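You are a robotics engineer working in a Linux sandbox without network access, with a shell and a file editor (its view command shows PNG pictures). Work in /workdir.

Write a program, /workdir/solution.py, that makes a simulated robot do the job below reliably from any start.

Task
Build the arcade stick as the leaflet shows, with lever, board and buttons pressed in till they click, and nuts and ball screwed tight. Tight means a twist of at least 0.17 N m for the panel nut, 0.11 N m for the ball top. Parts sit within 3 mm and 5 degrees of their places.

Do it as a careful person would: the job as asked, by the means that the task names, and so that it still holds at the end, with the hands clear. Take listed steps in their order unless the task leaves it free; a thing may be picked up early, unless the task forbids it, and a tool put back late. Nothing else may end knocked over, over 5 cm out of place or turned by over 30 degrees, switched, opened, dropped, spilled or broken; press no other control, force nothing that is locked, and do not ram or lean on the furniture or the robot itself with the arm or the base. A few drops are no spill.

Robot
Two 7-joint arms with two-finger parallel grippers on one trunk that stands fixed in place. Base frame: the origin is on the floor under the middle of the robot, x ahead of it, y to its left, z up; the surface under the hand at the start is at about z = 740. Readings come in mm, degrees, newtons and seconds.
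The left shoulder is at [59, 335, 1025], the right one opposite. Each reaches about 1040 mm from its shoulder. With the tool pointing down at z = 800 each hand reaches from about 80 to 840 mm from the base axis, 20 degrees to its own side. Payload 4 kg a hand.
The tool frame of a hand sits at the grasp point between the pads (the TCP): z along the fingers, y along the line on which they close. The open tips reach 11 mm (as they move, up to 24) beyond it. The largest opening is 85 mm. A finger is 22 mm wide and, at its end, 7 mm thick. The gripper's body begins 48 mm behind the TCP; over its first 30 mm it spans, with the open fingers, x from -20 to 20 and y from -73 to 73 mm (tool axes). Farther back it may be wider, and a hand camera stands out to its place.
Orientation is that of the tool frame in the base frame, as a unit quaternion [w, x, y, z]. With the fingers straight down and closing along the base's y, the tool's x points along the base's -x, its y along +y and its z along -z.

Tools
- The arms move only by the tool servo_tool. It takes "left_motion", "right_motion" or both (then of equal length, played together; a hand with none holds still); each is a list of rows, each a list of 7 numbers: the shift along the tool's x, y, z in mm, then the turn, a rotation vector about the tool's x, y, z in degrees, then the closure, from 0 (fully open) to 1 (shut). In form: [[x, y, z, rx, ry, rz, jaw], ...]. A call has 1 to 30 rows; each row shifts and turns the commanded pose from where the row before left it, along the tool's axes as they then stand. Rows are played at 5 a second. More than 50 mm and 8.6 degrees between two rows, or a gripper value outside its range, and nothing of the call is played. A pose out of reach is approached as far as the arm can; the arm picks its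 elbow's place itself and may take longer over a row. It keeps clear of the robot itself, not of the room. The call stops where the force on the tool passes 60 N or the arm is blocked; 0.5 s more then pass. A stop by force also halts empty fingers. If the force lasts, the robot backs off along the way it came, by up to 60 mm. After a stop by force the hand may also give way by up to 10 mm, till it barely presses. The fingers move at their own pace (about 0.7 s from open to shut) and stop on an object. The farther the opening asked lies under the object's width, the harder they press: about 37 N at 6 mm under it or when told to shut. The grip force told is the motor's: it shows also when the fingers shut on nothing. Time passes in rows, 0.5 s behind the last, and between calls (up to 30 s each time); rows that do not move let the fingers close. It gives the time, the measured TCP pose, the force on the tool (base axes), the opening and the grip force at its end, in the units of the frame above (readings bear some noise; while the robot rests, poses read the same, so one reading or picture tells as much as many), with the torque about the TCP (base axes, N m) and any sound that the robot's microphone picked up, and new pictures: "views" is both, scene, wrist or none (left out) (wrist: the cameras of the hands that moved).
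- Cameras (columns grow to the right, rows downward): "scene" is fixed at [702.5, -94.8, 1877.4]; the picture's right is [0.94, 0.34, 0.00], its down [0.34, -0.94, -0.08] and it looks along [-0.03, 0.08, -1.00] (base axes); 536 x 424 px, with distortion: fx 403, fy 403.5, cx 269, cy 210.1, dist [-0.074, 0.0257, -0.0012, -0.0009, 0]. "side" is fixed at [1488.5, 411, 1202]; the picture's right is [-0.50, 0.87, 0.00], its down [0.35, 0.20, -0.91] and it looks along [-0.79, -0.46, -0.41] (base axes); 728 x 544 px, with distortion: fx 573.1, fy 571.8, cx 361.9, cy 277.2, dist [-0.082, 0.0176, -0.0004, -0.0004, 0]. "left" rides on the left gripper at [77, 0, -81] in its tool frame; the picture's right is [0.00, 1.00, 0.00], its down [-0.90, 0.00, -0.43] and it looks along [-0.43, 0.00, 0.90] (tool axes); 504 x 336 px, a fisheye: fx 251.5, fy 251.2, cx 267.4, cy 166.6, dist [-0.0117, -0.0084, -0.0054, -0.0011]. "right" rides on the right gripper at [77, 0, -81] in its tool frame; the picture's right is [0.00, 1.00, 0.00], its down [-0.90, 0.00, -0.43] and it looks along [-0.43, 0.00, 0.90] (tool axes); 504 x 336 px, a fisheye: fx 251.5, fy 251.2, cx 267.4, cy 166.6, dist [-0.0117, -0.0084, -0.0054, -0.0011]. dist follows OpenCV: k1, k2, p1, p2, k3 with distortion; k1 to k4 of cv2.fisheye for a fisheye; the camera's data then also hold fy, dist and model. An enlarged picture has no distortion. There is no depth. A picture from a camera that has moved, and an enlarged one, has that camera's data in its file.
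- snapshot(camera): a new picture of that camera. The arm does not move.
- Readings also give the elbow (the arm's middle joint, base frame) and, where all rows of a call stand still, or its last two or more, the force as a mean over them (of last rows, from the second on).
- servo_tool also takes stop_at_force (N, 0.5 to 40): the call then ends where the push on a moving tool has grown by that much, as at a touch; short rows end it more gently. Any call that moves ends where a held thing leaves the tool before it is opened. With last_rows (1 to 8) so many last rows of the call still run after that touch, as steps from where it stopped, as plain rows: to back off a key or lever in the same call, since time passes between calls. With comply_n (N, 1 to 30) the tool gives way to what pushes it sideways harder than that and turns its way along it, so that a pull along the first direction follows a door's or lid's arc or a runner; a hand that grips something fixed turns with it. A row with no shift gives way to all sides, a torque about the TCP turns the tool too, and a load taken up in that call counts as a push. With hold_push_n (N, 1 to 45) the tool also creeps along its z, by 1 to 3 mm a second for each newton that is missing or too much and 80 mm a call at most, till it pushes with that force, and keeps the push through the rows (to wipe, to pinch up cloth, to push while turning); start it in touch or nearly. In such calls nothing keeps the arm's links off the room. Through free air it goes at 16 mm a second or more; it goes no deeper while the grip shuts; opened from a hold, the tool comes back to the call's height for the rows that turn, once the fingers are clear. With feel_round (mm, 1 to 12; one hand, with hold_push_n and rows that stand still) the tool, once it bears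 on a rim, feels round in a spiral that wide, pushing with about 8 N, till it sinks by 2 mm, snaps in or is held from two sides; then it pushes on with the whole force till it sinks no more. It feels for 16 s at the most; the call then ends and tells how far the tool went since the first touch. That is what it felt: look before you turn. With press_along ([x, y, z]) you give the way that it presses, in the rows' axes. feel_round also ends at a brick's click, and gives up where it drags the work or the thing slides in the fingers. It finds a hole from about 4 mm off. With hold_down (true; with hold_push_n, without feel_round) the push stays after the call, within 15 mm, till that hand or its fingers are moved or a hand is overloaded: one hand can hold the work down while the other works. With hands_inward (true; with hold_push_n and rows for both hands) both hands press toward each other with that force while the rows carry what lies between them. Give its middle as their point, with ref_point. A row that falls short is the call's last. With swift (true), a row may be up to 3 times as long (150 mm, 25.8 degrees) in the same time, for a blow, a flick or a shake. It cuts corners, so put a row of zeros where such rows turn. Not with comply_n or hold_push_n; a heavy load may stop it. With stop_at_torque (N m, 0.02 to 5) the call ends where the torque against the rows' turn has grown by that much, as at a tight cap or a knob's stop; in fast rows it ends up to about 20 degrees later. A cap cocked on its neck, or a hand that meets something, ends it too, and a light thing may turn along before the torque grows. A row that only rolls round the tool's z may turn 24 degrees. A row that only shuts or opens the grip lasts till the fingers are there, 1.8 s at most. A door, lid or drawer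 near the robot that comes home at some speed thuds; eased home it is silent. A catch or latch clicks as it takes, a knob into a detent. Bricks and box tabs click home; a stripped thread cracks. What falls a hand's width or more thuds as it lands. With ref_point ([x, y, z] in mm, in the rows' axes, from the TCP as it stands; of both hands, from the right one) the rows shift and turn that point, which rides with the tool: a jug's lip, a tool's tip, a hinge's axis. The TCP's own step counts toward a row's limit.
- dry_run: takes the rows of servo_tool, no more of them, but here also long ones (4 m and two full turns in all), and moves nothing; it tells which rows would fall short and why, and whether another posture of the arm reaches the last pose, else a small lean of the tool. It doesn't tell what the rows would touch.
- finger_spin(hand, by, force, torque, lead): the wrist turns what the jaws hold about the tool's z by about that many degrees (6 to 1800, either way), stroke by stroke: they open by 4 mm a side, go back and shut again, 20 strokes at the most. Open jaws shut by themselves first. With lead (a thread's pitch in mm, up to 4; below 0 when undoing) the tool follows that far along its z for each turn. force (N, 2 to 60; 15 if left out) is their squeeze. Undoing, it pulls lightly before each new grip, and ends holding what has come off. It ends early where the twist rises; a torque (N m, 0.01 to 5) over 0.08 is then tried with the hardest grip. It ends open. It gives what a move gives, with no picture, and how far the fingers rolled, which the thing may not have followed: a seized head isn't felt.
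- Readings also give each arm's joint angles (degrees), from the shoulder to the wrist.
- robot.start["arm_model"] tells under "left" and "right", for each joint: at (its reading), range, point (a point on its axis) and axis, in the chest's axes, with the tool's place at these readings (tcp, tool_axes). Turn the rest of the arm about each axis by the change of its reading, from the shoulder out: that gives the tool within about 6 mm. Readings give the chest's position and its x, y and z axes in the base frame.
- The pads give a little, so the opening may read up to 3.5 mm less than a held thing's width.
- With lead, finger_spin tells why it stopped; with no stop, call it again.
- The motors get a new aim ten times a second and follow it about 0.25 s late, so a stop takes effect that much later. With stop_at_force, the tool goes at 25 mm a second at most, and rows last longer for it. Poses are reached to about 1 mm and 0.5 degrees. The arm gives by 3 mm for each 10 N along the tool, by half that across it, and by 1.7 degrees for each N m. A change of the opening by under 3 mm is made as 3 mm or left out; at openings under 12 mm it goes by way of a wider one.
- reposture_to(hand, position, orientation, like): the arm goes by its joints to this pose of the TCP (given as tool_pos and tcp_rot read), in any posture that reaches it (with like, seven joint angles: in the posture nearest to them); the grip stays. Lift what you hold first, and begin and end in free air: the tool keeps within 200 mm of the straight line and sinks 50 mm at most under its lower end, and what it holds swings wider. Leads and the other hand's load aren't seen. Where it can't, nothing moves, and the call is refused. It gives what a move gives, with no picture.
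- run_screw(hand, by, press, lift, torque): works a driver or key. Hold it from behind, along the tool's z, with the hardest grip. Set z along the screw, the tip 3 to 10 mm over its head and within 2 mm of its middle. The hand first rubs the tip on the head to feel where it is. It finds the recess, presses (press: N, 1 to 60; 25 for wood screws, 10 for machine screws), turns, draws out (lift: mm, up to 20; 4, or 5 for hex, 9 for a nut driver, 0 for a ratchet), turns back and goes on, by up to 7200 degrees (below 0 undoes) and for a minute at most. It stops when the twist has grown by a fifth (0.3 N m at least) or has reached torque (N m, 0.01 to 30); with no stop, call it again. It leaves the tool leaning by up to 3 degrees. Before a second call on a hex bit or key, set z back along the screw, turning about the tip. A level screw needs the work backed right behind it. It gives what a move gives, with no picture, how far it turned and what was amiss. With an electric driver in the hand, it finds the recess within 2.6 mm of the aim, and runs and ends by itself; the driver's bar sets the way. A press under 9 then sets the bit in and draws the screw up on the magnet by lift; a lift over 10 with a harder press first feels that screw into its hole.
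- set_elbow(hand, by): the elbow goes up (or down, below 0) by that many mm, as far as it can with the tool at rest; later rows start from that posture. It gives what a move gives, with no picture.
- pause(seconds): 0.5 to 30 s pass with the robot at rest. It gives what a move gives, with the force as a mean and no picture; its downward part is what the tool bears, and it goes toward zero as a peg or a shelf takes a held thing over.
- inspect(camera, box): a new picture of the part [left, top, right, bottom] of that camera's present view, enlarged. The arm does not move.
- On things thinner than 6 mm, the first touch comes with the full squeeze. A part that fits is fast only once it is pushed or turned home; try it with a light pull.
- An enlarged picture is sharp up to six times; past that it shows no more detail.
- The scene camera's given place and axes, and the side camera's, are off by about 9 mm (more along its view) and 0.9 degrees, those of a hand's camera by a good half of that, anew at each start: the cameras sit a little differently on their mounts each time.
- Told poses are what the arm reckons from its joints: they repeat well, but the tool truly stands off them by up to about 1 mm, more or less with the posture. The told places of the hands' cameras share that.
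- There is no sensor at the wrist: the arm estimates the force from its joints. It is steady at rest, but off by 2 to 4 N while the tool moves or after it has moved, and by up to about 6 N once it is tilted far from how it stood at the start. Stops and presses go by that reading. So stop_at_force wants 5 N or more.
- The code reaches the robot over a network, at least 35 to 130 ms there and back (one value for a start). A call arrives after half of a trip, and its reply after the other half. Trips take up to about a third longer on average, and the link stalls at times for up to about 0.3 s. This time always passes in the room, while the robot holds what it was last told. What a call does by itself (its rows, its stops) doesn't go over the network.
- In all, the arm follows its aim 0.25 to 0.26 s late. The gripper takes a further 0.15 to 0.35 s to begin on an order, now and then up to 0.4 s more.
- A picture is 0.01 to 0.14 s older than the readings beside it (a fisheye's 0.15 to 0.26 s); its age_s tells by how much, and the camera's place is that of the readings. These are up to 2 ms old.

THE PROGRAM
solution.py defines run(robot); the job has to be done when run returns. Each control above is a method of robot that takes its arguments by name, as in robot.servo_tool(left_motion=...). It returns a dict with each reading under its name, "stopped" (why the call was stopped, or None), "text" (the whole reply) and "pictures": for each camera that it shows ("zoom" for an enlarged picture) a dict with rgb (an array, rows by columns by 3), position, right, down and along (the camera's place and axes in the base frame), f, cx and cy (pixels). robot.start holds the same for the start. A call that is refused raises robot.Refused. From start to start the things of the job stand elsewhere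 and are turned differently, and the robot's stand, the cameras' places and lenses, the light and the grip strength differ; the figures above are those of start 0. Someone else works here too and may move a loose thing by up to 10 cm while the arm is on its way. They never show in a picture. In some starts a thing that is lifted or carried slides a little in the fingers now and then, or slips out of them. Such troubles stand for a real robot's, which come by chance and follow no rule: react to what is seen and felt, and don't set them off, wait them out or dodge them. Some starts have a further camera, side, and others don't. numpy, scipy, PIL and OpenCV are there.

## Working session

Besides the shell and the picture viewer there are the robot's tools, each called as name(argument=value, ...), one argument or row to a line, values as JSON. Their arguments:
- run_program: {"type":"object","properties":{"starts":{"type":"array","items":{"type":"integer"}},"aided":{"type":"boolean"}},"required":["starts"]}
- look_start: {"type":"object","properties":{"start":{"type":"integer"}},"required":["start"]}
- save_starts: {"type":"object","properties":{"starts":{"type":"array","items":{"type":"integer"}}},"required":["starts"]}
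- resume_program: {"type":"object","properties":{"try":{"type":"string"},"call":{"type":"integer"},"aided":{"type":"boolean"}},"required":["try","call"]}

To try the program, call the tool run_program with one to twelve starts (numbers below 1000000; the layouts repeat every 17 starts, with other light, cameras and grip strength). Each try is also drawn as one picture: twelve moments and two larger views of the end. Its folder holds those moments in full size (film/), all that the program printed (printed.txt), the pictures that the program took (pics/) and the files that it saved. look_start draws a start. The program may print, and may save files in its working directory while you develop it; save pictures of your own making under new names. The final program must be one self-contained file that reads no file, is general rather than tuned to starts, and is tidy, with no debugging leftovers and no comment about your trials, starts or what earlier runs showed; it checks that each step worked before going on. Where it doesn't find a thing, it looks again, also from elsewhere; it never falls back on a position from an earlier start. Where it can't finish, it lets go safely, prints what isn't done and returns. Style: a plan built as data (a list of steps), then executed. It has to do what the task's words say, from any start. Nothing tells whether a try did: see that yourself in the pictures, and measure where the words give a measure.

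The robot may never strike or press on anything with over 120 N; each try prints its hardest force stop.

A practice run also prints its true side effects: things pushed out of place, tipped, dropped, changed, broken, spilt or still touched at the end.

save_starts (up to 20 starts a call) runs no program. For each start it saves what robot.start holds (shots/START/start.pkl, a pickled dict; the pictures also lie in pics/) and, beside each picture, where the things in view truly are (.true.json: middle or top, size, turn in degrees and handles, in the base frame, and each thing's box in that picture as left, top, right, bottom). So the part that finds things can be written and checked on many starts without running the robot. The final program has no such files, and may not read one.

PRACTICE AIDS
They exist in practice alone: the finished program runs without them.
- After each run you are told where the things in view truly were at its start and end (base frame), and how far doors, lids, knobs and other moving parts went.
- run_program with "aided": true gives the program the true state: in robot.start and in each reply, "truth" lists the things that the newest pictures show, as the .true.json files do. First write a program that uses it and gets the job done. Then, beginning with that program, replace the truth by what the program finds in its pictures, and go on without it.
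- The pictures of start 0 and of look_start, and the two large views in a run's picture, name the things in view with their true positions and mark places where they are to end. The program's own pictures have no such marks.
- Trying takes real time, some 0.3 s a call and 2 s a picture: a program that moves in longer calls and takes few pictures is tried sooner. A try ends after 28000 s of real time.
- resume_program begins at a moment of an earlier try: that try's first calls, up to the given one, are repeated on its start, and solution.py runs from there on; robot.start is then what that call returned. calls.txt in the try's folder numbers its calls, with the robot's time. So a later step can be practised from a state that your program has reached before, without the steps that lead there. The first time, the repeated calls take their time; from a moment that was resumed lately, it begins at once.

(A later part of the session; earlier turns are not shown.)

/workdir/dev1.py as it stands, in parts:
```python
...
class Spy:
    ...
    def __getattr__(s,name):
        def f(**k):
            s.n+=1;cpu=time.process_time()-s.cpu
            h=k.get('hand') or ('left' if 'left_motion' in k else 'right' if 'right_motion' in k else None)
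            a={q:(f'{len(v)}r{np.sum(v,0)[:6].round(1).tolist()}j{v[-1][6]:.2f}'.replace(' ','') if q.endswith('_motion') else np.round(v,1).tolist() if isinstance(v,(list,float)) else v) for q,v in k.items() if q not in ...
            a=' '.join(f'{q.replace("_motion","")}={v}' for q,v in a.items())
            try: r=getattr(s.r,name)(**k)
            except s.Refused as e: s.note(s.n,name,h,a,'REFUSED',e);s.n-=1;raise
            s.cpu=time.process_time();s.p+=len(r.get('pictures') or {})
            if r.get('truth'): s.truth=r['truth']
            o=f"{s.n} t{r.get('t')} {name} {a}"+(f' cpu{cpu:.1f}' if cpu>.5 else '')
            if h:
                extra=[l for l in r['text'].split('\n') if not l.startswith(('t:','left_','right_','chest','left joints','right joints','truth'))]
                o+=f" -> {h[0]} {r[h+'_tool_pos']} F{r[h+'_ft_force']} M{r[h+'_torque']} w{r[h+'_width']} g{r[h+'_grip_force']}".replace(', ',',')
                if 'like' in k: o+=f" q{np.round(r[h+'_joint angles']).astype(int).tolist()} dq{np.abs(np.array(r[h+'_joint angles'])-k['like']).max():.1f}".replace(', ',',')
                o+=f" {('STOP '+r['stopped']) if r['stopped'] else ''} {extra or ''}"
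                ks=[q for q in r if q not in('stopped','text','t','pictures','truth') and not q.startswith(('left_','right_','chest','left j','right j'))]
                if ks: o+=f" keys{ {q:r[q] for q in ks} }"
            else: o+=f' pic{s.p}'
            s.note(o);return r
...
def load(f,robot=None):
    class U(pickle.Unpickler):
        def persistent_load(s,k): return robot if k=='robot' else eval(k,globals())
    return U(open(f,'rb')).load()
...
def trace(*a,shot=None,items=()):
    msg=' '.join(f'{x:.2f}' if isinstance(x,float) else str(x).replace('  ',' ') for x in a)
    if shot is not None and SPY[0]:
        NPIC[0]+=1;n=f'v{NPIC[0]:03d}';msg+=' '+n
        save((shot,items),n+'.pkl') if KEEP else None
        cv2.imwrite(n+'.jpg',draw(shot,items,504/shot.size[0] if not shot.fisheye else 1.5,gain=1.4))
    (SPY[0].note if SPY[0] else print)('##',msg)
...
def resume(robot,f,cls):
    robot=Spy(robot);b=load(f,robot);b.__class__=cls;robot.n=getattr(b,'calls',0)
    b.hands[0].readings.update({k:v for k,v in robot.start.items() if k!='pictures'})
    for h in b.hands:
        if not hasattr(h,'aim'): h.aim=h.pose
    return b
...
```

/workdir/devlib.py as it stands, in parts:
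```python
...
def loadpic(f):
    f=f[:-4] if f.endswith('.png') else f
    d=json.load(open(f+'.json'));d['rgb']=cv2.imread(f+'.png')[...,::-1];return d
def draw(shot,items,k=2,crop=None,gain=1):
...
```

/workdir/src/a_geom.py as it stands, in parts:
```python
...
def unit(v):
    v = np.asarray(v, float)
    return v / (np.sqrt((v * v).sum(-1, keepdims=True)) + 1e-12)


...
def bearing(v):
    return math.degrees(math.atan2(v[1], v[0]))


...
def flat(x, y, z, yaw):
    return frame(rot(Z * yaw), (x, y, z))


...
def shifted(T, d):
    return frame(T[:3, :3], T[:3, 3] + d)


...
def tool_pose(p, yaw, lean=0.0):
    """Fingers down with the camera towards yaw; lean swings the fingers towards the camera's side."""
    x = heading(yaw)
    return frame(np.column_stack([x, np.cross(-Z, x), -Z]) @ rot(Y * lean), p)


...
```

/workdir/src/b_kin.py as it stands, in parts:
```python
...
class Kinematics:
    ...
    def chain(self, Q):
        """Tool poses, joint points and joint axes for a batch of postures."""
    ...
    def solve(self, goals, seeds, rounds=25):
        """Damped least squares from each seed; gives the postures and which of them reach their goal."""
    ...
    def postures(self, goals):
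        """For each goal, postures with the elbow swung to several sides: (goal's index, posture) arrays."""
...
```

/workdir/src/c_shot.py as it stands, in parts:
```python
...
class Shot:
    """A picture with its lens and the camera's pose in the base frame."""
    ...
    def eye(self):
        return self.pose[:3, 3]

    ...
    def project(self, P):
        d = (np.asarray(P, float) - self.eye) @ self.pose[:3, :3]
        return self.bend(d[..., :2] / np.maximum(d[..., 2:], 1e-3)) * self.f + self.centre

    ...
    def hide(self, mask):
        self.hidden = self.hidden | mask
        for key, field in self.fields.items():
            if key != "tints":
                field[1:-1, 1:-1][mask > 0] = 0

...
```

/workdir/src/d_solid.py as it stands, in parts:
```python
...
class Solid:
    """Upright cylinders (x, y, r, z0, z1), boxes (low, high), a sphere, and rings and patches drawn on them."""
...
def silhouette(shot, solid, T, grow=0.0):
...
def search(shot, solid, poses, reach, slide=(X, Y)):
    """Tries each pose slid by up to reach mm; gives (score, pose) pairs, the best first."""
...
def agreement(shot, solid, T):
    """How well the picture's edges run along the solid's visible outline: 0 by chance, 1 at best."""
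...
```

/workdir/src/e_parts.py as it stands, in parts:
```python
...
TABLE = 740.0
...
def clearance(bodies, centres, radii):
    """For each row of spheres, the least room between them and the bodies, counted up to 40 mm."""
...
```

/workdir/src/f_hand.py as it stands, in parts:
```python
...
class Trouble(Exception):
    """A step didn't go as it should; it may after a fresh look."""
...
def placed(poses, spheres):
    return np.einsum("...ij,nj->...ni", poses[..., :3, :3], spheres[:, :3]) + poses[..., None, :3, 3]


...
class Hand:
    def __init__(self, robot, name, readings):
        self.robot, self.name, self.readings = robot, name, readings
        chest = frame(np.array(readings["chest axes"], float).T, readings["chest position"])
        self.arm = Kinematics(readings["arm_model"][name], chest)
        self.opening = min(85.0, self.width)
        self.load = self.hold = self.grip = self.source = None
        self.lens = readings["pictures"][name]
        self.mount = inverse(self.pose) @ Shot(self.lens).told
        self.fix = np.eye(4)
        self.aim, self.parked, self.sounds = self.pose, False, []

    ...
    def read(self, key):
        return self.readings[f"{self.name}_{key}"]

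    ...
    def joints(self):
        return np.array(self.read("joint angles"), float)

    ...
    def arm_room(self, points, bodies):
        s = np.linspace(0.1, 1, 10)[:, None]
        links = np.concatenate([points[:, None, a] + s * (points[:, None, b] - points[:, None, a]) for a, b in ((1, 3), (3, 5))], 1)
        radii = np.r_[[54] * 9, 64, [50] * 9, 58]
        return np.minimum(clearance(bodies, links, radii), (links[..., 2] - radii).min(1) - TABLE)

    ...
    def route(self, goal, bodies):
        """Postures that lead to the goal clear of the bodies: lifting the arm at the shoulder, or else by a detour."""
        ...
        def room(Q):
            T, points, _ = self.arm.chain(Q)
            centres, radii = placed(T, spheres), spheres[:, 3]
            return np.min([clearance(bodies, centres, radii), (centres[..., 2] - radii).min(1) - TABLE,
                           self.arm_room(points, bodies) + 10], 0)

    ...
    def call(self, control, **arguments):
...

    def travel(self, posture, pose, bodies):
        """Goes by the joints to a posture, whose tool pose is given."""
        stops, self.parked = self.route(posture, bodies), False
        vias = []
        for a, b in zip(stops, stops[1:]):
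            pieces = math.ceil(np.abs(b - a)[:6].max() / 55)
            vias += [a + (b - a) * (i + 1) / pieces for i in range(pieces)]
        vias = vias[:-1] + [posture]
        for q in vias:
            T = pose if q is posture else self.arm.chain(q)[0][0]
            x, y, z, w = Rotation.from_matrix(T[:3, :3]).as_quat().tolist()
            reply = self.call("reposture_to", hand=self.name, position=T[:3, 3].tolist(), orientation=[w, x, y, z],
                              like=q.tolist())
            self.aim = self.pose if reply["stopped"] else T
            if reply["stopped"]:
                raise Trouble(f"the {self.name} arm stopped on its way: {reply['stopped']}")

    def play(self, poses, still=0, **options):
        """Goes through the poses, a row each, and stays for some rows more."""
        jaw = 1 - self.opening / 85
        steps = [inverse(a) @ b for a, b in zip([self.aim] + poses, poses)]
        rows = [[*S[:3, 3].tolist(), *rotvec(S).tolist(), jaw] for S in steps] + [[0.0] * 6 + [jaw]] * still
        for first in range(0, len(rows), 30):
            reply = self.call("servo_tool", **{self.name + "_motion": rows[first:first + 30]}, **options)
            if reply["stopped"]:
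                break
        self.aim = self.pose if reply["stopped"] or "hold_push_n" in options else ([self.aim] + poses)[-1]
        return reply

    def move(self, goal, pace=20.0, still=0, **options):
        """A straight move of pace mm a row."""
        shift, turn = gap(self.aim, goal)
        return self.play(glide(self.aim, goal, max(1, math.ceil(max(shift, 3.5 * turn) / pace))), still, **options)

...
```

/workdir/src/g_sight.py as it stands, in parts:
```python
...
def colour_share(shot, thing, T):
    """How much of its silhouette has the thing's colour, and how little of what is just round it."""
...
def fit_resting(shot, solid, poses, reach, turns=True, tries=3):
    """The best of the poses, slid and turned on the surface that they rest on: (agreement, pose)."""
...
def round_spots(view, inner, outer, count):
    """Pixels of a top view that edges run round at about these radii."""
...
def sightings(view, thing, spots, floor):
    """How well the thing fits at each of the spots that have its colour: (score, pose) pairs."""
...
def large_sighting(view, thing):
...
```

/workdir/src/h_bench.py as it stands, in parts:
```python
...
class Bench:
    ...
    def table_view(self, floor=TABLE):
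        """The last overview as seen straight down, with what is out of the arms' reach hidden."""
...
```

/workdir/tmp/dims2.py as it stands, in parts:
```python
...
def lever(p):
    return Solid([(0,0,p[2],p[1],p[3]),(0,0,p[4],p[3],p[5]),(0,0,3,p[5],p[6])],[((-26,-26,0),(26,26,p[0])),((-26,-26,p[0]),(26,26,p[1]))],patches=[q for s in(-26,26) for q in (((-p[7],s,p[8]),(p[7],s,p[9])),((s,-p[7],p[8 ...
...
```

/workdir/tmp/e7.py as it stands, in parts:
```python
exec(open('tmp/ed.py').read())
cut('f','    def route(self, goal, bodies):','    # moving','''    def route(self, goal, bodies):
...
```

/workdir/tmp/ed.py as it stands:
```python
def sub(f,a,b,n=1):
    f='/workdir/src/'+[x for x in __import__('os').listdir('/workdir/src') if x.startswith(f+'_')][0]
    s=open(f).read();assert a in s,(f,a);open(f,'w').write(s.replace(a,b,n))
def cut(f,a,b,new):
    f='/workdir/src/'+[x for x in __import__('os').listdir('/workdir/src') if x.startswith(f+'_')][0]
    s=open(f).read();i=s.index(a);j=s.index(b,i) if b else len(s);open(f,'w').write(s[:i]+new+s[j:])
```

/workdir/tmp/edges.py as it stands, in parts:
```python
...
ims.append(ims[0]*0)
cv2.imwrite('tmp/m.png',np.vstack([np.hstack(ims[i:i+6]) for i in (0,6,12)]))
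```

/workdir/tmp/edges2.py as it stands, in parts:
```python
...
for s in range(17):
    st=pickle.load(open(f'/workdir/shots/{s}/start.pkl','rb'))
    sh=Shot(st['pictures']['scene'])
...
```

```bash
cd /workdir && cat > tmp/rf.py <<'E'
exec(open('/workdir/dev1.py').read())
for run,hi,q0,p0,z0,p1,z1 in (('041_start34',0,[36,44,-9,90,36,64,44],None,None,[476.2,-52.9,848.3],[0.73,0.42,-0.54]),('041_start35',1,[67,46,17,112,22,57,-54],None,None,[346.4,-184.5,853.1],[0.44,-0.76,-0.47])):
    b=load(f'runs/{run}/s1.pkl');h=b.hands[hi];print(h.arm.low,h.arm.high,h.arm.shoulder)
    z=unit(z1);lean=math.degrees(math.acos(-z[2]));
    for yaw,l in ((bearing(z),lean),(bearing(z)+180,-lean),(bearing(z),-lean),(bearing(z)+180,lean)):
        T=tool_pose(p1,yaw,l)
        if T[:3,2]@z<.99: continue
        i,Q=h.arm.postures(T[None])
        print('x axis',T[:3,0])
        for q in Q:
            P=h.arm.chain(np.linspace(q0,q,20))[0][:,:3,3]
            print(q.round(),np.abs(q-q0)[:6].max().round(),'zmin',P[:,2].min().round(),h.arm.chain(q)[1][0,[3,5]].round().tolist())
E
python3 tmp/rf.py
```

```text
[-175. -126. -175.    2. -175. -117. -175.] [175. 126. 175. 145. 175. 117. 175.] [  59.53  335.38 1024.7 ]
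x axis [0.47 0.27 0.84]
[  87.   59.   32.   86.   37.   55. -124.] 51.0 zmin 818.0 [[84.0, -33.0, 1236.0], [250.0, -183.0, 1015.0]]
[  74.   56.    8.   85.   56.   66. -136.] 38.0 zmin 834.0 [[161.0, -5.0, 1259.0], [250.0, -183.0, 1015.0]]
[  97.   67.   53.   86.   13.   48. -106.] 62.0 zmin 792.0 [[19.0, -56.0, 1187.0], [250.0, -183.0, 1015.0]]
[  60.   58.  -17.   84.   72.   81. -143.] 36.0 zmin 838.0 [[244.0, 26.0, 1250.0], [250.0, -183.0, 1015.0]]
[104.  78.  73.  87. -16.  49. -82.] 82.0 zmin 762.0 [[-30.0, -73.0, 1107.0], [250.0, -183.0, 1015.0]]
[  49.   64.  -39.   84.   85.   96. -146.] 49.0 zmin 835.0 [[313.0, 52.0, 1214.0], [250.0, -183.0, 1015.0]]
[106.  93.  94.  87. -45.  60. -62.] 103.0 zmin 743.0 [[-45.0, -77.0, 999.0], [250.0, -183.0, 1015.0]]
x axis [-0.47 -0.27 -0.84]
[87. 59. 32. 86. 37. 55. 56.] 51.0 zmin 818.0 [[85.0, -33.0, 1236.0], [250.0, -183.0, 1015.0]]
[74. 56.  8. 85. 56. 66. 44.] 38.0 zmin 834.0 [[161.0, -5.0, 1259.0], [250.0, -183.0, 1015.0]]
[97. 67. 53. 86. 13. 48. 74.] 62.0 zmin 792.0 [[19.0, -56.0, 1187.0], [250.0, -183.0, 1015.0]]
[ 60.  58. -17.  84.  72.  81.  37.] 36.0 zmin 838.0 [[244.0, 26.0, 1250.0], [250.0, -183.0, 1015.0]]
[104.  78.  73.  87. -16.  49.  98.] 82.0 zmin 762.0 [[-30.0, -73.0, 1107.0], [250.0, -183.0, 1015.0]]
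[ 49.  64. -39.  84.  85.  96.  34.] 49.0 zmin 835.0 [[313.0, 52.0, 1215.0], [250.0, -183.0, 1015.0]]
[106.  93.  94.  87. -45.  60. 118.] 103.0 zmin 743.0 [[-45.0, -77.0, 999.0], [250.0, -183.0, 1015.0]]
[-175. -126. -175.    2. -175. -117. -175.] [175. 126. 175. 145. 175. 117. 175.] [  59.87 -335.22 1024.8 ]
x axis [ 0.24 -0.41  0.88]
[  84.   51.   23.  115.   35.   62. -152.] 17.0 zmin 808.0 [[98.0, -4.0, 1288.0], [210.0, 52.0, 999.0]]
[  67.   49.   -2.  114.   47.   74. -167.] 25.0 zmin 808.0 [[188.0, -38.0, 1300.0], [210.0, 52.0, 999.0]]
[  99.   59.   46.  115.   17.   54. -132.] 32.0 zmin 808.0 [[9.0, 28.0, 1241.0], [210.0, 52.0, 999.0]]
[ 110.   73.   68.  115.   -9.   52. -103.] 51.0 zmin 803.0 [[-69.0, 52.0, 1146.0], [210.0, 52.0, 999.0]]
[115.  93.  90. 116. -35.  64. -73.] 73.0 zmin 801.0 [[-105.0, 57.0, 1000.0], [210.0, 52.0, 999.0]]
x axis [-0.24  0.41 -0.88]
[ 84.  51.  23. 115.  35.  62.  28.] 17.0 zmin 808.0 [[98.0, -4.0, 1288.0], [210.0, 52.0, 999.0]]
[ 67.  49.  -2. 114.  47.  74.  13.] 25.0 zmin 808.0 [[188.0, -38.0, 1300.0], [210.0, 52.0, 999.0]]
[ 99.  59.  46. 115.  17.  54.  48.] 32.0 zmin 808.0 [[9.0, 28.0, 1241.0], [210.0, 52.0, 999.0]]
[ 50.  54. -27. 113.  56.  89.   1.] 44.0 zmin 808.0 [[282.0, -76.0, 1277.0], [210.0, 52.0, 999.0]]
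[110.  73.  68. 115.  -9.  52.  77.] 51.0 zmin 803.0 [[-69.0, 52.0, 1146.0], [210.0, 52.0, 999.0]]
[ 38.  62. -47. 113.  62. 103.  -8.] 64.0 zmin 808.0 [[355.0, -109.0, 1228.0], [210.0, 52.0, 999.0]]
[115.  93.  90. 116. -35.  64. 107.] 73.0 zmin 801.0 [[-105.0, 57.0, 1000.0], [210.0, 52.0, 999.0]]
```

```bash
cd /workdir && python3 - <<'E'
exec(open('/workdir/dev1.py').read())
ims=[]
for s,c in ((0,'side'),(7,'scene'),(3,'side'),(9,'scene')):
    st=pickle.load(open(f'/workdir/shots/{s}/start.pkl','rb'))
    if c not in st['pictures']: print(s,'no');continue
    sh=Shot(st['pictures'][c]);k=900/sh.size[0];im=draw(sh,[],k,gain=1.5)
    for x,col in ((0,(0,255,0)),(100,(0,0,255))):
        for z in range(700,1900,100):
            p=sh.project(np.array([x,0,z]))*k
            if abs(p).max()<3000: cv2.circle(im,tuple(p.astype(int).tolist()),2,col,-1);cv2.putText(im,str(z//100),tuple(p.astype(int).tolist()),0,.4,col)
    ims.append(cv2.copyMakeBorder(im,0,720-im.shape[0],0,0,0))
cv2.imwrite('tmp/m.png',np.hstack(ims[:2]))
E
```

```text
(no output)
```

View /workdir/tmp/m.png

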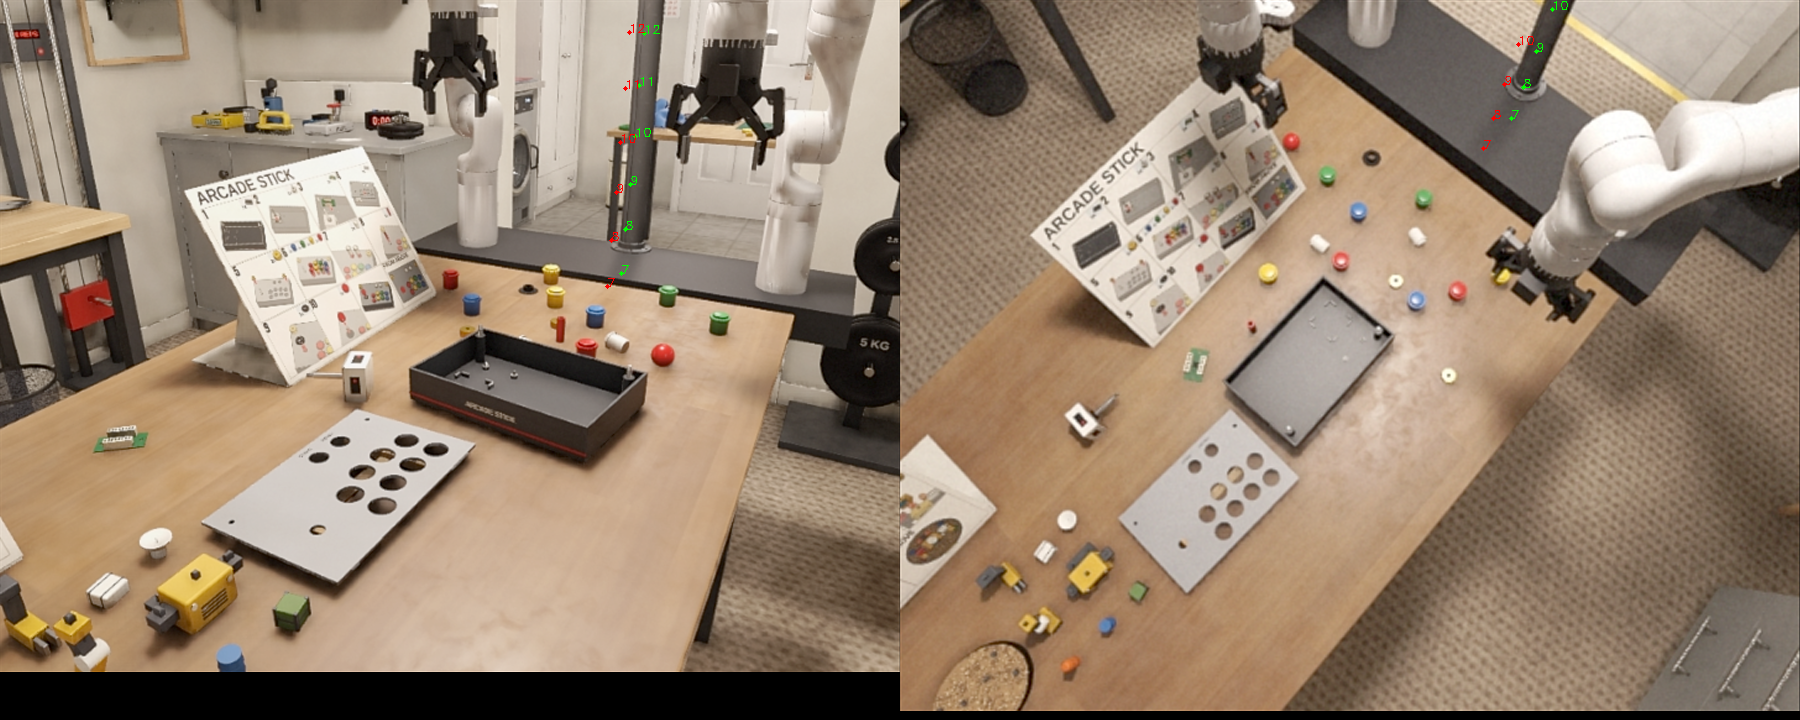

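```bash
cd /workdir && cat > tmp/rf2.py <<'E'
exec(open('/workdir/dev1.py').read())
b=load('runs/041_start34/s1.pkl');out=[]
for f in glob.glob('runs/*/log.txt'):
    for l in open(f):
        m=re.search(r'reposture_to.*-> ([lr]) .* q(\[[^]]*\])',l)
        if m:
            h=b.hands[m[1]=='r'];q=np.array(eval(m[2]),float);P=h.arm.chain(q)[1][0]
            s=np.linspace(0,1,11)[:,None];L=np.vstack([P[1]+s*(P[3]-P[1]),P[3]+s*(P[5]-P[3])])
            d=np.hypot(L[:,0]+20,L[:,1]);out.append((d.min().round(),f[5:16],m[1],m[2],L[d.argmin()].round().tolist()))
for o in sorted(out)[:8]: print(o)
E
python3 tmp/rf2.py
cat > solution.py <<'E'
exec(open('/workdir/dev1.py').read())
def run(robot):
    b=resume(robot,'/workdir/runs/041_start34/s1.pkl',Builder);h=b.hands[0];h.aim=h.pose;h.opening=0
    h.move(shifted(h.aim,Z*100))
    home=h.joints.copy()
    def to(q):
        T=h.arm.chain(q)[0][0];x,y,z,w=Rotation.from_matrix(T[:3,:3]).as_quat().tolist()
        P=h.arm.chain(q)[1][0]
        try: r=h.call('reposture_to',hand='left',position=T[:3,3].tolist(),orientation=[w,x,y,z],like=list(map(float,q)));trace('ok',np.array(q),h.joints.round(),P[3].round(),P[5].round(),T[:3,3].round());return True
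        except robot.Refused as e: trace('refused',np.array(q),P[3].round(),P[5].round(),T[:3,3].round(),e)
    for q in ([87,59,32,86,37,55,-124],[74,56,8,85,56,66,-136],[60,58,-17,84,72,81,-143],[49,64,-39,84,85,96,-146],[74,56,8,85,56,66,44]):
        if to(np.array(q,float)-np.eye(7)[1]*5): to(home)
    for j1 in (60,66,72,78,84,90,96): 
        if not to(np.array([j1,50,0,70,0,20,0.])): break
    to(np.array([60,50,0,70,0,20,0.]))
    for j1 in (60,66,72,78,84,90,96): 
        if not to(np.array([j1,30,0,100,0,20,0.])): break
E
```

```text
(np.float64(77.0), '011_start22', 'r', '[93,47,82,82,-47,90,-163]', [55.0, -18.0, 1307.0])
(np.float64(78.0), '011_start17', 'r', '[94,44,89,94,-44,86,-152]', [51.0, -33.0, 1323.0])
(np.float64(97.0), '011_start19', 'r', '[89,49,80,77,-48,92,-165]', [76.0, -8.0, 1296.0])
(np.float64(110.0), '019_start3/', 'r', '[86,57,48,89,-13,6,-44]', [90.0, -11.0, 1227.0])
(np.float64(111.0), '019_start3/', 'r', '[86,62,48,89,-13,6,-44]', [91.0, 5.0, 1199.0])
(np.float64(113.0), '011_start19', 'r', '[89,39,81,77,-48,92,-165]', [75.0, -60.0, 1348.0])
(np.float64(145.0), '041_start45', 'r', '[79,42,-2,76,92,41,-124]', [123.0, -27.0, 1323.0])
(np.float64(148.0), '041_start45', 'r', '[79,60,-1,77,92,41,-124]', [121.0, -45.0, 1193.0])
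```

resume_program(
  try="041_start34",
  call=114,
)

```text
start 34: the program ran to its end; ended at 365 s after 22 calls; force stops 0; side effects: as button9 is still touched; picture: runs/042_start34/film.png
truly, at the start (base frame, mm): arcade stick case middle [716.0, 86.0, 773.0], turned 82.0 degrees; top panel middle [988.0, 0.0, 754.0], turned -180.0 degrees; shaft sleeve middle [503.0, 50.0, 760.0], turned -108.0 degrees; dust cover middle [311.0, -90.0, 746.0], turned 42.0 degrees; lever unit middle [810.0, -151.0, 766.0], turned 115.0 degrees; encoder board middle [1046.0, -307.0, 746.0], turned 132.0 degrees; arcade button middle [361.0, -230.0, 757.0], turned 89.0 degrees; arcade button middle [555.0, 111.0, 757.0], turned 160.0 degrees; arcade button middle [362.0, -16.0, 757.0], turned 12.0 degrees; arcade button middle [247.0, -71.0, 757.0], turned -68.0 degrees; arcade button middle [348.0, 265.0, 757.0], turned -119.0 degrees; arcade button middle [261.0, 159.0, 757.0], turned -170.0 degrees; arcade button middle [417.0, 77.0, 757.0], turned -134.0 degrees; arcade button middle [464.0, -130.0, 757.0], turned -101.0 degrees; small button middle [495.0, 138.0, 753.0], turned 71.0 degrees; small button middle [573.0, 22.0, 753.0], turned 77.0 degrees
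truly, at the end (base frame, mm): arcade stick case middle [716.0, 86.0, 773.0], turned 82.0 degrees; top panel middle [988.0, 0.0, 754.0], turned -180.0 degrees; shaft sleeve middle [503.0, 50.0, 760.0], turned -108.0 degrees; dust cover middle [311.0, -90.0, 746.0], turned 42.0 degrees; lever unit middle [810.0, -151.0, 766.0], turned 115.0 degrees; encoder board middle [1046.0, -307.0, 746.0], turned 132.0 degrees; arcade button middle [361.0, -230.0, 757.0], turned 89.0 degrees; arcade button middle [555.0, 111.0, 757.0], turned 160.0 degrees; arcade button middle [362.0, -16.0, 757.0], turned 12.0 degrees; arcade button middle [247.0, -71.0, 757.0], turned -68.0 degrees; arcade button middle [348.0, 265.0, 757.0], turned -119.0 degrees; arcade button middle [261.0, 159.0, 757.0], turned -170.0 degrees; arcade button middle [417.0, 77.0, 757.0], turned -134.0 degrees; arcade button middle [464.0, -130.0, 757.0], turned -101.0 degrees; small button middle [185.0, -268.0, 895.0], turned 103.0 degrees; small button middle [573.0, 22.0, 753.0], turned 77.0 degrees
```

```bash
cd /workdir && grep "^##" runs/042_start34/log.txt | cut -c1-200
```

```text
## ok [ 87.  54.  32.  86.  37.  55. -124.] [ 88.  54.  33.  86.  36.  54. -124.] [ 84. -12. 1269.] [ 254. -179. 1064.] [479. -62. 887.]
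## ok [ 35.3 35.7 -10.9 84.1 32.2 76.6 52. ] [ 35. 36. -12. 84. 33. 77. 51.] [ 263. 193. 1367.] [ 443. -15. 1215.] [490. 122. 941.]
## ok [ 74.  51.  8.  85.  56.  66. -136.] [ 74.  51.  9.  85.  56.  66. -136.] [ 156.  17. 1289.] [ 251. -182. 1064.] [479. -67. 890.]
## ok [ 35.3 35.7 -10.9 84.1 32.2 76.6 52. ] [ 35. 36. -11. 84. 32. 76. 52.] [ 263. 193. 1367.] [ 443. -15. 1215.] [490. 122. 941.]
## ok [ 60.  53. -17.  84.  72.  81. -143.] [ 59.  53. -18.  84.  73.  81. -143.] [ 232.  43. 1279.] [ 250. -183. 1062.] [483. -65. 896.]
## ok [ 35.3 35.7 -10.9 84.1 32.2 76.6 52. ] [ 35. 36. -11. 84. 32. 77. 52.] [ 263. 193. 1367.] [ 443. -15. 1215.] [490. 122. 941.]
## ok [ 49.  59. -39.  84.  85.  96. -146.] [ 49.  59. -40.  84.  85.  96. -146.] [ 300.  64. 1245.] [ 247. -182. 1057.] [481. -61. 895.]
## ok [ 35.3 35.7 -10.9 84.1 32.2 76.6 52. ] [ 35. 36. -11. 84. 32. 76. 52.] [ 263. 193. 1367.] [ 443. -15. 1215.] [490. 122. 941.]
## ok [74. 51. 8. 85. 56. 66. 44.] [74. 51. 7. 85. 57. 66. 43.] [ 156.  17. 1289.] [ 251. -182. 1064.] [479. -67. 890.]
## ok [ 35.3 35.7 -10.9 84.1 32.2 76.6 52. ] [ 35. 35. -11. 84. 32. 76. 52.] [ 263. 193. 1367.] [ 443. -15. 1215.] [490. 122. 941.]
## ok [60. 50. 0. 70. 0. 20. 0.] [60. 50. -0. 70. 1. 19. -1.] [ 226.  54. 1295.] [ 356. -186. 1138.] [ 455. -358. 901.]
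## ok [66. 50. 0. 70. 0. 20. 0.] [66. 50. -1. 70. 2. 20. -2.] [ 196.  38. 1295.] [ 301. -214. 1138.] [ 381. -396. 901.]
## ok [72. 50. 0. 70. 0. 20. 0.] [71. 50. -2. 70. 3. 20. -2.] [ 165.  25. 1295.] [ 242. -236. 1138.] [ 304. -425. 901.]
## ok [78. 50. 0. 70. 0. 20. 0.] [78. 50. -0. 70. 0. 20. -0.] [ 132.  16. 1295.] [ 182. -252. 1138.] [ 223. -447. 901.]
## refused [84. 50. 0. 70. 0. 20. 0.] [ 99.  10. 1295.] [ 121. -261. 1138.] [ 141. -459. 901.] it found no way there; nothing moved
## ok [60. 50. 0. 70. 0. 20. 0.] [60. 50. 0. 70. -1. 20. 1.] [ 226.  54. 1295.] [ 356. -186. 1138.] [ 455. -358. 901.]
## ok [ 60. 30.  0. 100.  0. 20.  0.] [ 60. 30.  0. 100. -0. 20.  0.] [ 170. 151. 1389.] [ 284. -61. 1187.] [ 362. -196. 919.]
## ok [ 66. 30.  0. 100.  0. 20.  0.] [ 66. 30. -1. 100.  1. 20. -1.] [ 151. 140. 1389.] [ 242. -83. 1187.] [ 305. -224. 919.]
## ok [ 72. 30.  0. 100.  0. 20.  0.] [ 72. 30. -0. 100.  2. 20. -2.] [ 130. 132. 1389.] [ 198. -99. 1187.] [ 246. -247. 919.]
## ok [ 78. 30.  0. 100.  0. 20.  0.] [ 77. 30. -2. 100.  3. 20. -2.] [ 109. 125. 1389.] [ 153. -112. 1187.] [ 185. -263. 919.]
## refused [ 84. 30.  0. 100.  0. 20.  0.] [ 87. 121. 1389.] [ 106. -119. 1187.] [ 122. -273. 919.] it found no way there; nothing moved
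```

```bash
cd /workdir && cat > solution.py <<'E'
exec(open('/workdir/dev1.py').read())
def run(robot):
    b=resume(robot,'/workdir/runs/041_start34/s1.pkl',Builder);h=b.hands[0];h.aim=h.pose;h.opening=0
    home=h.joints.copy();H=h.pose
    def to(q,T=None):
        T=h.arm.chain(q)[0][0] if T is None else T;x,y,z,w=Rotation.from_matrix(T[:3,:3]).as_quat().tolist()
        G=h.arm.chain(np.linspace(h.joints,q,30))[0];cam=placed(G,np.array([[77,0,-81,0.]]))[:,0]
        info=f'tcp z {G[0,2,3]:.0f} {G[:,2,3].min():.0f} {G[-1,2,3]:.0f} cam {cam[0,2]:.0f} {cam[:,2].min():.0f} {cam[-1,2]:.0f}'
        try: r=h.call('reposture_to',hand='left',position=T[:3,3].tolist(),orientation=[w,x,y,z],like=list(map(float,q)));trace('ok',np.array(q).round(),info);return True
        except robot.Refused as e: trace('refused',np.array(q).round(),info)
    z=unit([0.73,0.42,-0.54]);T=tool_pose([476.2,-52.9,848.3],bearing(z),math.degrees(math.acos(-z[2])))
    if T[:3,2]@z<.99 or T[2,0]<0: T=tool_pose([476.2,-52.9,848.3],bearing(z)+180,math.degrees(math.acos(-z[2])))
    trace(T)
    for q in h.arm.postures(T[None])[1]:
        if np.abs(q-home)[:6].max()<56:
            if to(q,T): to(home,H)
E
```

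```text
(no output)
```

resume_program(
  try="041_start34",
  call=114,
)

```text
start 34: the program ran to its end; ended at 299 s after 6 calls; force stops 0; side effects: as button9 is still touched; picture: runs/043_start34/film.png
truly, at the start (base frame, mm): arcade stick case middle [716.0, 86.0, 773.0], turned 82.0 degrees; top panel middle [988.0, 0.0, 754.0], turned -180.0 degrees; shaft sleeve middle [503.0, 50.0, 760.0], turned -108.0 degrees; dust cover middle [311.0, -90.0, 746.0], turned 42.0 degrees; lever unit middle [810.0, -151.0, 766.0], turned 115.0 degrees; encoder board middle [1046.0, -307.0, 746.0], turned 132.0 degrees; arcade button middle [361.0, -230.0, 757.0], turned 89.0 degrees; arcade button middle [555.0, 111.0, 757.0], turned 160.0 degrees; arcade button middle [362.0, -16.0, 757.0], turned 12.0 degrees; arcade button middle [247.0, -71.0, 757.0], turned -68.0 degrees; arcade button middle [348.0, 265.0, 757.0], turned -119.0 degrees; arcade button middle [261.0, 159.0, 757.0], turned -170.0 degrees; arcade button middle [417.0, 77.0, 757.0], turned -134.0 degrees; arcade button middle [464.0, -130.0, 757.0], turned -101.0 degrees; small button middle [495.0, 138.0, 753.0], turned 71.0 degrees; small button middle [573.0, 22.0, 753.0], turned 77.0 degrees
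truly, at the end (base frame, mm): arcade stick case middle [716.0, 86.0, 773.0], turned 82.0 degrees; top panel middle [988.0, 0.0, 754.0], turned -180.0 degrees; shaft sleeve middle [503.0, 50.0, 760.0], turned -108.0 degrees; dust cover middle [311.0, -90.0, 746.0], turned 42.0 degrees; lever unit middle [810.0, -151.0, 766.0], turned 115.0 degrees; encoder board middle [1046.0, -307.0, 746.0], turned 132.0 degrees; arcade button middle [361.0, -230.0, 757.0], turned 89.0 degrees; arcade button middle [555.0, 111.0, 757.0], turned 160.0 degrees; arcade button middle [362.0, -16.0, 757.0], turned 12.0 degrees; arcade button middle [247.0, -71.0, 757.0], turned -68.0 degrees; arcade button middle [348.0, 265.0, 757.0], turned -119.0 degrees; arcade button middle [261.0, 159.0, 757.0], turned -170.0 degrees; arcade button middle [417.0, 77.0, 757.0], turned -134.0 degrees; arcade button middle [464.0, -130.0, 757.0], turned -101.0 degrees; small button middle [494.0, 138.0, 823.0], turned 81.0 degrees; small button middle [573.0, 22.0, 753.0], turned 77.0 degrees
```

```bash
cd /workdir && grep -A3 "^##" runs/043_start34/log.txt | grep -v reposture | cut -c1-200
```

```text
## [[ 0.47  0.5  0.73 476.2 ]
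 [ 0.27 -0.87  0.42 -52.9 ]
 [ 0.84  0.  -0.54 848.3 ]
 [ 0.   0.   0.   1. ]]
--
## ok [ 87.  59.  32.  86.  37.  55. -124.] tcp z 841 818 848 cam 877 860 957
## ok [36. 44. -9. 90. 35. 64. 45.] tcp z 848 817 841 cam 957 859 877
## refused [ 74.  56.  8.  85.  56.  66. -136.] tcp z 841 834 848 cam 877 869 957
## refused [ 60.  58. -17.  84.  72.  81. -143.] tcp z 841 839 848 cam 877 870 957
## ok [ 49.  64. -39.  84.  85.  96. -146.] tcp z 841 836 848 cam 877 865 957
## ok [36. 44. -9. 90. 35. 64. 45.] tcp z 848 835 841 cam 956 865 877
```

```bash
cd /workdir && cat > solution.py <<'E'
exec(open('/workdir/dev1.py').read())
def run(robot):
    b=resume(robot,'/workdir/runs/041_start34/s1.pkl',Builder);h=b.hands[0];h.aim=h.pose;h.opening=0
    home=h.joints.copy();H=h.pose
    def to(tag,q,T=None):
        T=h.arm.chain(q)[0][0] if T is None else T;x,y,z,w=Rotation.from_matrix(T[:3,:3]).as_quat().tolist();t=h.readings['t']
        try: r=h.call('reposture_to',hand='left',position=T[:3,3].tolist(),orientation=[w,x,y,z],like=list(map(float,q)));trace(tag,'ok',np.array(q).round(),T[:3,3].round(),h.joints.round(),r['t']-t);return True
        except robot.Refused as e: trace(tag,'refused',np.array(q).round(),T[:3,3].round())
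    z=unit([0.73,0.42,-0.54]);T=tool_pose([476.2,-52.9,848.3],bearing(z),math.degrees(math.acos(-z[2])))
    if T[:3,2]@z<.99 or T[2,0]<0: T=tool_pose([476.2,-52.9,848.3],bearing(z)+180,math.degrees(math.acos(-z[2])))
    q=h.arm.postures(T[None])[1][1]
    for i in range(3):
        if to('again',q,T): to('home',home,H)
    if to('fk',q): to('home',home,H)
    for up in (5,20,50):
        G=shifted(T,Z*up)
        if to(f'up{up}',h.arm.solve(G,q)[0][0],G): to('home',home,H)
    for d in (10,40):
        if to(f'j7+{d}',q+d*np.eye(7)[6]): to('home',home,H)
    for s in (.25,.5,.75,.9):
        if to(f'part{s}',home+s*(q-home)):
            if to('rest',q,T): pass
            to('home',home,H)
E
```

```text
(no output)
```

resume_program(
  try="041_start34",
  call=114,
)

```text
start 34: the program ran to its end; ended at 346 s after 26 calls; force stops 0; side effects: as button9 is still touched; picture: runs/044_start34/film.png
truly, at the start (base frame, mm): arcade stick case middle [716.0, 86.0, 773.0], turned 82.0 degrees; top panel middle [988.0, 0.0, 754.0], turned -180.0 degrees; shaft sleeve middle [503.0, 50.0, 760.0], turned -108.0 degrees; dust cover middle [311.0, -90.0, 746.0], turned 42.0 degrees; lever unit middle [810.0, -151.0, 766.0], turned 115.0 degrees; encoder board middle [1046.0, -307.0, 746.0], turned 132.0 degrees; arcade button middle [361.0, -230.0, 757.0], turned 89.0 degrees; arcade button middle [555.0, 111.0, 757.0], turned 160.0 degrees; arcade button middle [362.0, -16.0, 757.0], turned 12.0 degrees; arcade button middle [247.0, -71.0, 757.0], turned -68.0 degrees; arcade button middle [348.0, 265.0, 757.0], turned -119.0 degrees; arcade button middle [261.0, 159.0, 757.0], turned -170.0 degrees; arcade button middle [417.0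, 77.0, 757.0], turned -134.0 degrees; arcade button middle [464.0, -130.0, 757.0], turned -101.0 degrees; small button middle [495.0, 138.0, 753.0], turned 71.0 degrees; small button middle [573.0, 22.0, 753.0], turned 77.0 degrees
truly, at the end (base frame, mm): arcade stick case middle [716.0, 86.0, 773.0], turned 82.0 degrees; top panel middle [988.0, 0.0, 754.0], turned -180.0 degrees; shaft sleeve middle [503.0, 50.0, 760.0], turned -108.0 degrees; dust cover middle [311.0, -90.0, 746.0], turned 42.0 degrees; lever unit middle [810.0, -151.0, 766.0], turned 115.0 degrees; encoder board middle [1046.0, -307.0, 746.0], turned 132.0 degrees; arcade button middle [361.0, -230.0, 757.0], turned 89.0 degrees; arcade button middle [555.0, 111.0, 757.0], turned 160.0 degrees; arcade button middle [362.0, -16.0, 757.0], turned 12.0 degrees; arcade button middle [247.0, -71.0, 757.0], turned -68.0 degrees; arcade button middle [348.0, 265.0, 757.0], turned -119.0 degrees; arcade button middle [261.0, 159.0, 757.0], turned -170.0 degrees; arcade button middle [417.0, 77.0, 757.0], turned -134.0 degrees; arcade button middle [464.0, -130.0, 757.0], turned -101.0 degrees; small button middle [489.0, -45.0, 829.0], turned -149.0 degrees; small button middle [573.0, 22.0, 753.0], turned 77.0 degrees
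```

```bash
cd /workdir && grep "^##" runs/044_start34/log.txt | cut -c1-200
```

```text
## again refused [ 74.  56.  8.  85.  56.  66. -136.] [476. -53. 848.]
## again refused [ 74.  56.  8.  85.  56.  66. -136.] [476. -53. 848.]
## again refused [ 74.  56.  8.  85.  56.  66. -136.] [476. -53. 848.]
## fk refused [ 74.  56.  8.  85.  56.  66. -136.] [476. -53. 848.]
## up5 ok [ 74.  56.  8.  85.  56.  66. -135.] [476. -53. 853.] [ 75.  56.  10.  86.  55.  65. -135.] 11.60
## home refused [36. 44. -9. 90. 35. 64. 45.] [490. 123. 841.]
## up20 ok [ 74.  54.  8.  85.  56.  67. -134.] [476. -53. 868.] [ 75.  54.  10.  85.  55.  66. -133.] 1.00
## home refused [36. 44. -9. 90. 35. 64. 45.] [490. 123. 841.]
## up50 ok [ 74.  51.  8.  85.  55.  69. -131.] [476. -53. 898.] [ 74.  51.  7.  85.  56.  70. -132.] 1.00
## home ok [36. 44. -9. 90. 35. 64. 45.] [490. 123. 841.] [ 36. 44. -10. 90. 36. 64. 45.] 10.90
## j7+10 ok [ 74.  56.  8.  85.  56.  66. -126.] [476. -53. 848.] [ 75.  56.  10.  85.  55.  65. -125.] 10.30
## home ok [36. 44. -9. 90. 35. 64. 45.] [490. 123. 841.] [36. 44. -9. 90. 36. 65. 44.] 10.40
## j7+40 ok [ 74. 56.  8. 85. 56. 66. -96.] [476. -53. 848.] [ 75. 56. 10. 85. 55. 66. -95.] 8.10
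## home ok [36. 44. -9. 90. 35. 64. 45.] [490. 123. 841.] [36. 44. -9. 90. 35. 64. 44.] 8.20
## part0.25 ok [46. 47. -5. 89. 41. 65. -1.] [493. 89. 835.] [47. 47. -4. 89. 40. 64. -0.] 3.00
## rest ok [ 74.  56.  8.  85.  56.  66. -136.] [476. -53. 848.] [ 75.  56.  10.  85.  55.  65. -135.] 7.80
## home refused [36. 44. -9. 90. 35. 64. 45.] [490. 123. 841.]
## part0.5 ok [ 55. 50. -0. 88. 46. 65. -46.] [494. 49. 835.] [ 56. 50.  0. 88. 46. 65. -46.] 5.40
## rest ok [ 74.  56.  8.  85.  56.  66. -136.] [476. -53. 848.] [ 75.  56.  10.  85.  55.  65. -135.] 5.30
## home refused [36. 44. -9. 90. 35. 64. 45.] [490. 123. 841.]
## part0.75 ok [ 65. 53.  4. 86. 51. 66. -91.] [489.  2. 839.] [ 65. 53.  5. 86. 50. 66. -90.] 3.10
## rest ok [ 74.  56.  8.  85.  56.  66. -136.] [476. -53. 848.] [ 75.  56.  10.  85.  55.  65. -135.] 3.10
## home refused [36. 44. -9. 90. 35. 64. 45.] [490. 123. 841.]
## part0.9 ok [ 70.  55.  6.  86.  54.  66. -118.] [483. -30. 844.] [ 70.  55.  6.  86.  54.  66. -118.] 1.80
## rest ok [ 74.  56.  8.  85.  56.  66. -136.] [476. -53. 848.] [ 75.  56.  10.  85.  55.  65. -135.] 1.60
## home refused [36. 44. -9. 90. 35. 64. 45.] [490. 123. 841.]
```

```bash
cd /workdir && python3 - <<'E'
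exec(open('tmp/ed.py').read())
sub('f','''        self.opening = min(85.0, self.width)
''','''        x, y, _ = self.arm.shoulder
        self.trunk = [(Solid([(-20, 0, 35, TABLE, 1900), (x, -y, 80, TABLE, 1500)]), np.eye(4))]
        self.opening = min(85.0, self.width)
''')
sub('f','''np.minimum(clearance(bodies, links, radii), (links''','''np.minimum(clearance(bodies + self.trunk, links, radii), (links''')
sub('f','''np.min([clearance(bodies, centres, radii), (centres''','''np.min([clearance(bodies + self.trunk, centres, radii), (centres''')
cut('f','    def travel(','    def play(','''    def swing(self, posture, pose=None, halvings=2):
        """Goes straight by the joints to a posture; in two halves, where the robot finds no way."""
        T = self.arm.chain(posture)[0][0] if pose is None else pose
        x, y, z, w = Rotation.from_matrix(T[:3, :3]).as_quat().tolist()
        try:
            reply = self.call("reposture_to", hand=self.name, position=T[:3, 3].tolist(), orientation=[w, x, y, z],
                              like=posture.tolist())
        except self.robot.Refused:
            if not halvings:
                raise
            self.swing((self.joints + posture) / 2, None, halvings - 1)
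            return self.swing(posture, pose, halvings - 1)
        self.aim = self.pose if reply["stopped"] else T
        if reply["stopped"]:
            raise Trouble(f"the {self.name} arm stopped on its way: {reply['stopped']}")

    def travel(self, posture, pose, bodies):
        """Goes clear of the bodies to a posture, whose tool pose is given."""
        stops, self.parked = self.route(posture, bodies), False
        vias = []
        for a, b in zip(stops, stops[1:]):
            pieces = math.ceil((np.abs(b - a) / ([55] * 6 + [150])).max())
            vias += [a + (b - a) * (i + 1) / pieces for i in range(pieces)]
        for q in vias[:-1]:
            self.swing(q)
        self.swing(posture, pose)

''')
sub('f','jaw = 1 - self.opening / 85','jaw = float(np.clip(1 - self.opening / 85, 0, 1))')
E
cat > tmp/sv.py <<'E'
exec(open('/workdir/dev1.py').read())
def overview(run,n):
    fs=sorted(glob.glob(f'runs/{run}/pics/*.png'),key=lambda f:int(os.path.basename(f).split('_')[0]));i=[k for k,f in enumerate(fs) if f.endswith('_scene.png')][n]
    return [loadpic(f) for f in fs[i:i+10]]
if __name__=='__main__':
    b=load('runs/041_start45/s2.pkl');b.overview=overview('041_start45',-1)
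    v=b.table_view();found={}
    for t in b.things[:3]:
        s,T=large_sighting(v,t);print(t.name,s);v.hide(silhouette(v,t.solid,T,3.));t.pose=T
    spots=round_spots(v,14,32,30);lever=b.things[3]
    tv=v.project(np.array([697,62,770.]));print('true',tv,sorted(np.linalg.norm(np.array(spots)-tv,axis=1))[:2])
    for s,T in sorted(sightings(v,lever,spots,TABLE),key=lambda c:-c[0])[:6]: print(round(s,2),T[:3,3],T[2,2].round(),agreement(v,lever.solid,T),colour_share(v,lever,T))
    T=flat(697,62,740,-140);s,T=fit_resting(v,lever.solid,[T],10);print(s,colour_share(v,lever,T))
    cv2.imwrite('tmp/m.png',np.hstack([draw(v,[],.6,None),cv2.resize(draw(v,[(lever.solid,T)],792,((697,62,760),120)),(792,792))]))
E
python3 tmp/sv.py
```

```text
leaflet 0.8859898731890105
case 0.8104636105270792
panel 0.9666317867947211
true [523.33 565.81] [np.float64(7.193812319895976), np.float64(59.83252935078623)]
0.53 [251.54 190.93 766.  ] 0.0 0.5338585600382251 1.0
0.51 [696.89  62.65 740.  ] 1.0 0.6345447098624072 1.0
0.32 [713.1   75.61 766.  ] 0.0 0.319431060796555 1.0
0.31 [234.64 185.67 740.  ] 1.0 0.38223118687065777 1.0
0.24 [899.08 -18.26 766.  ] 0.0 0.3441221385859489 0.7092688679695129
0.24 [556.67 -18.55 766.  ] 0.0 0.24138757974448932 1.0
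0.6321805196932007 1.0
```

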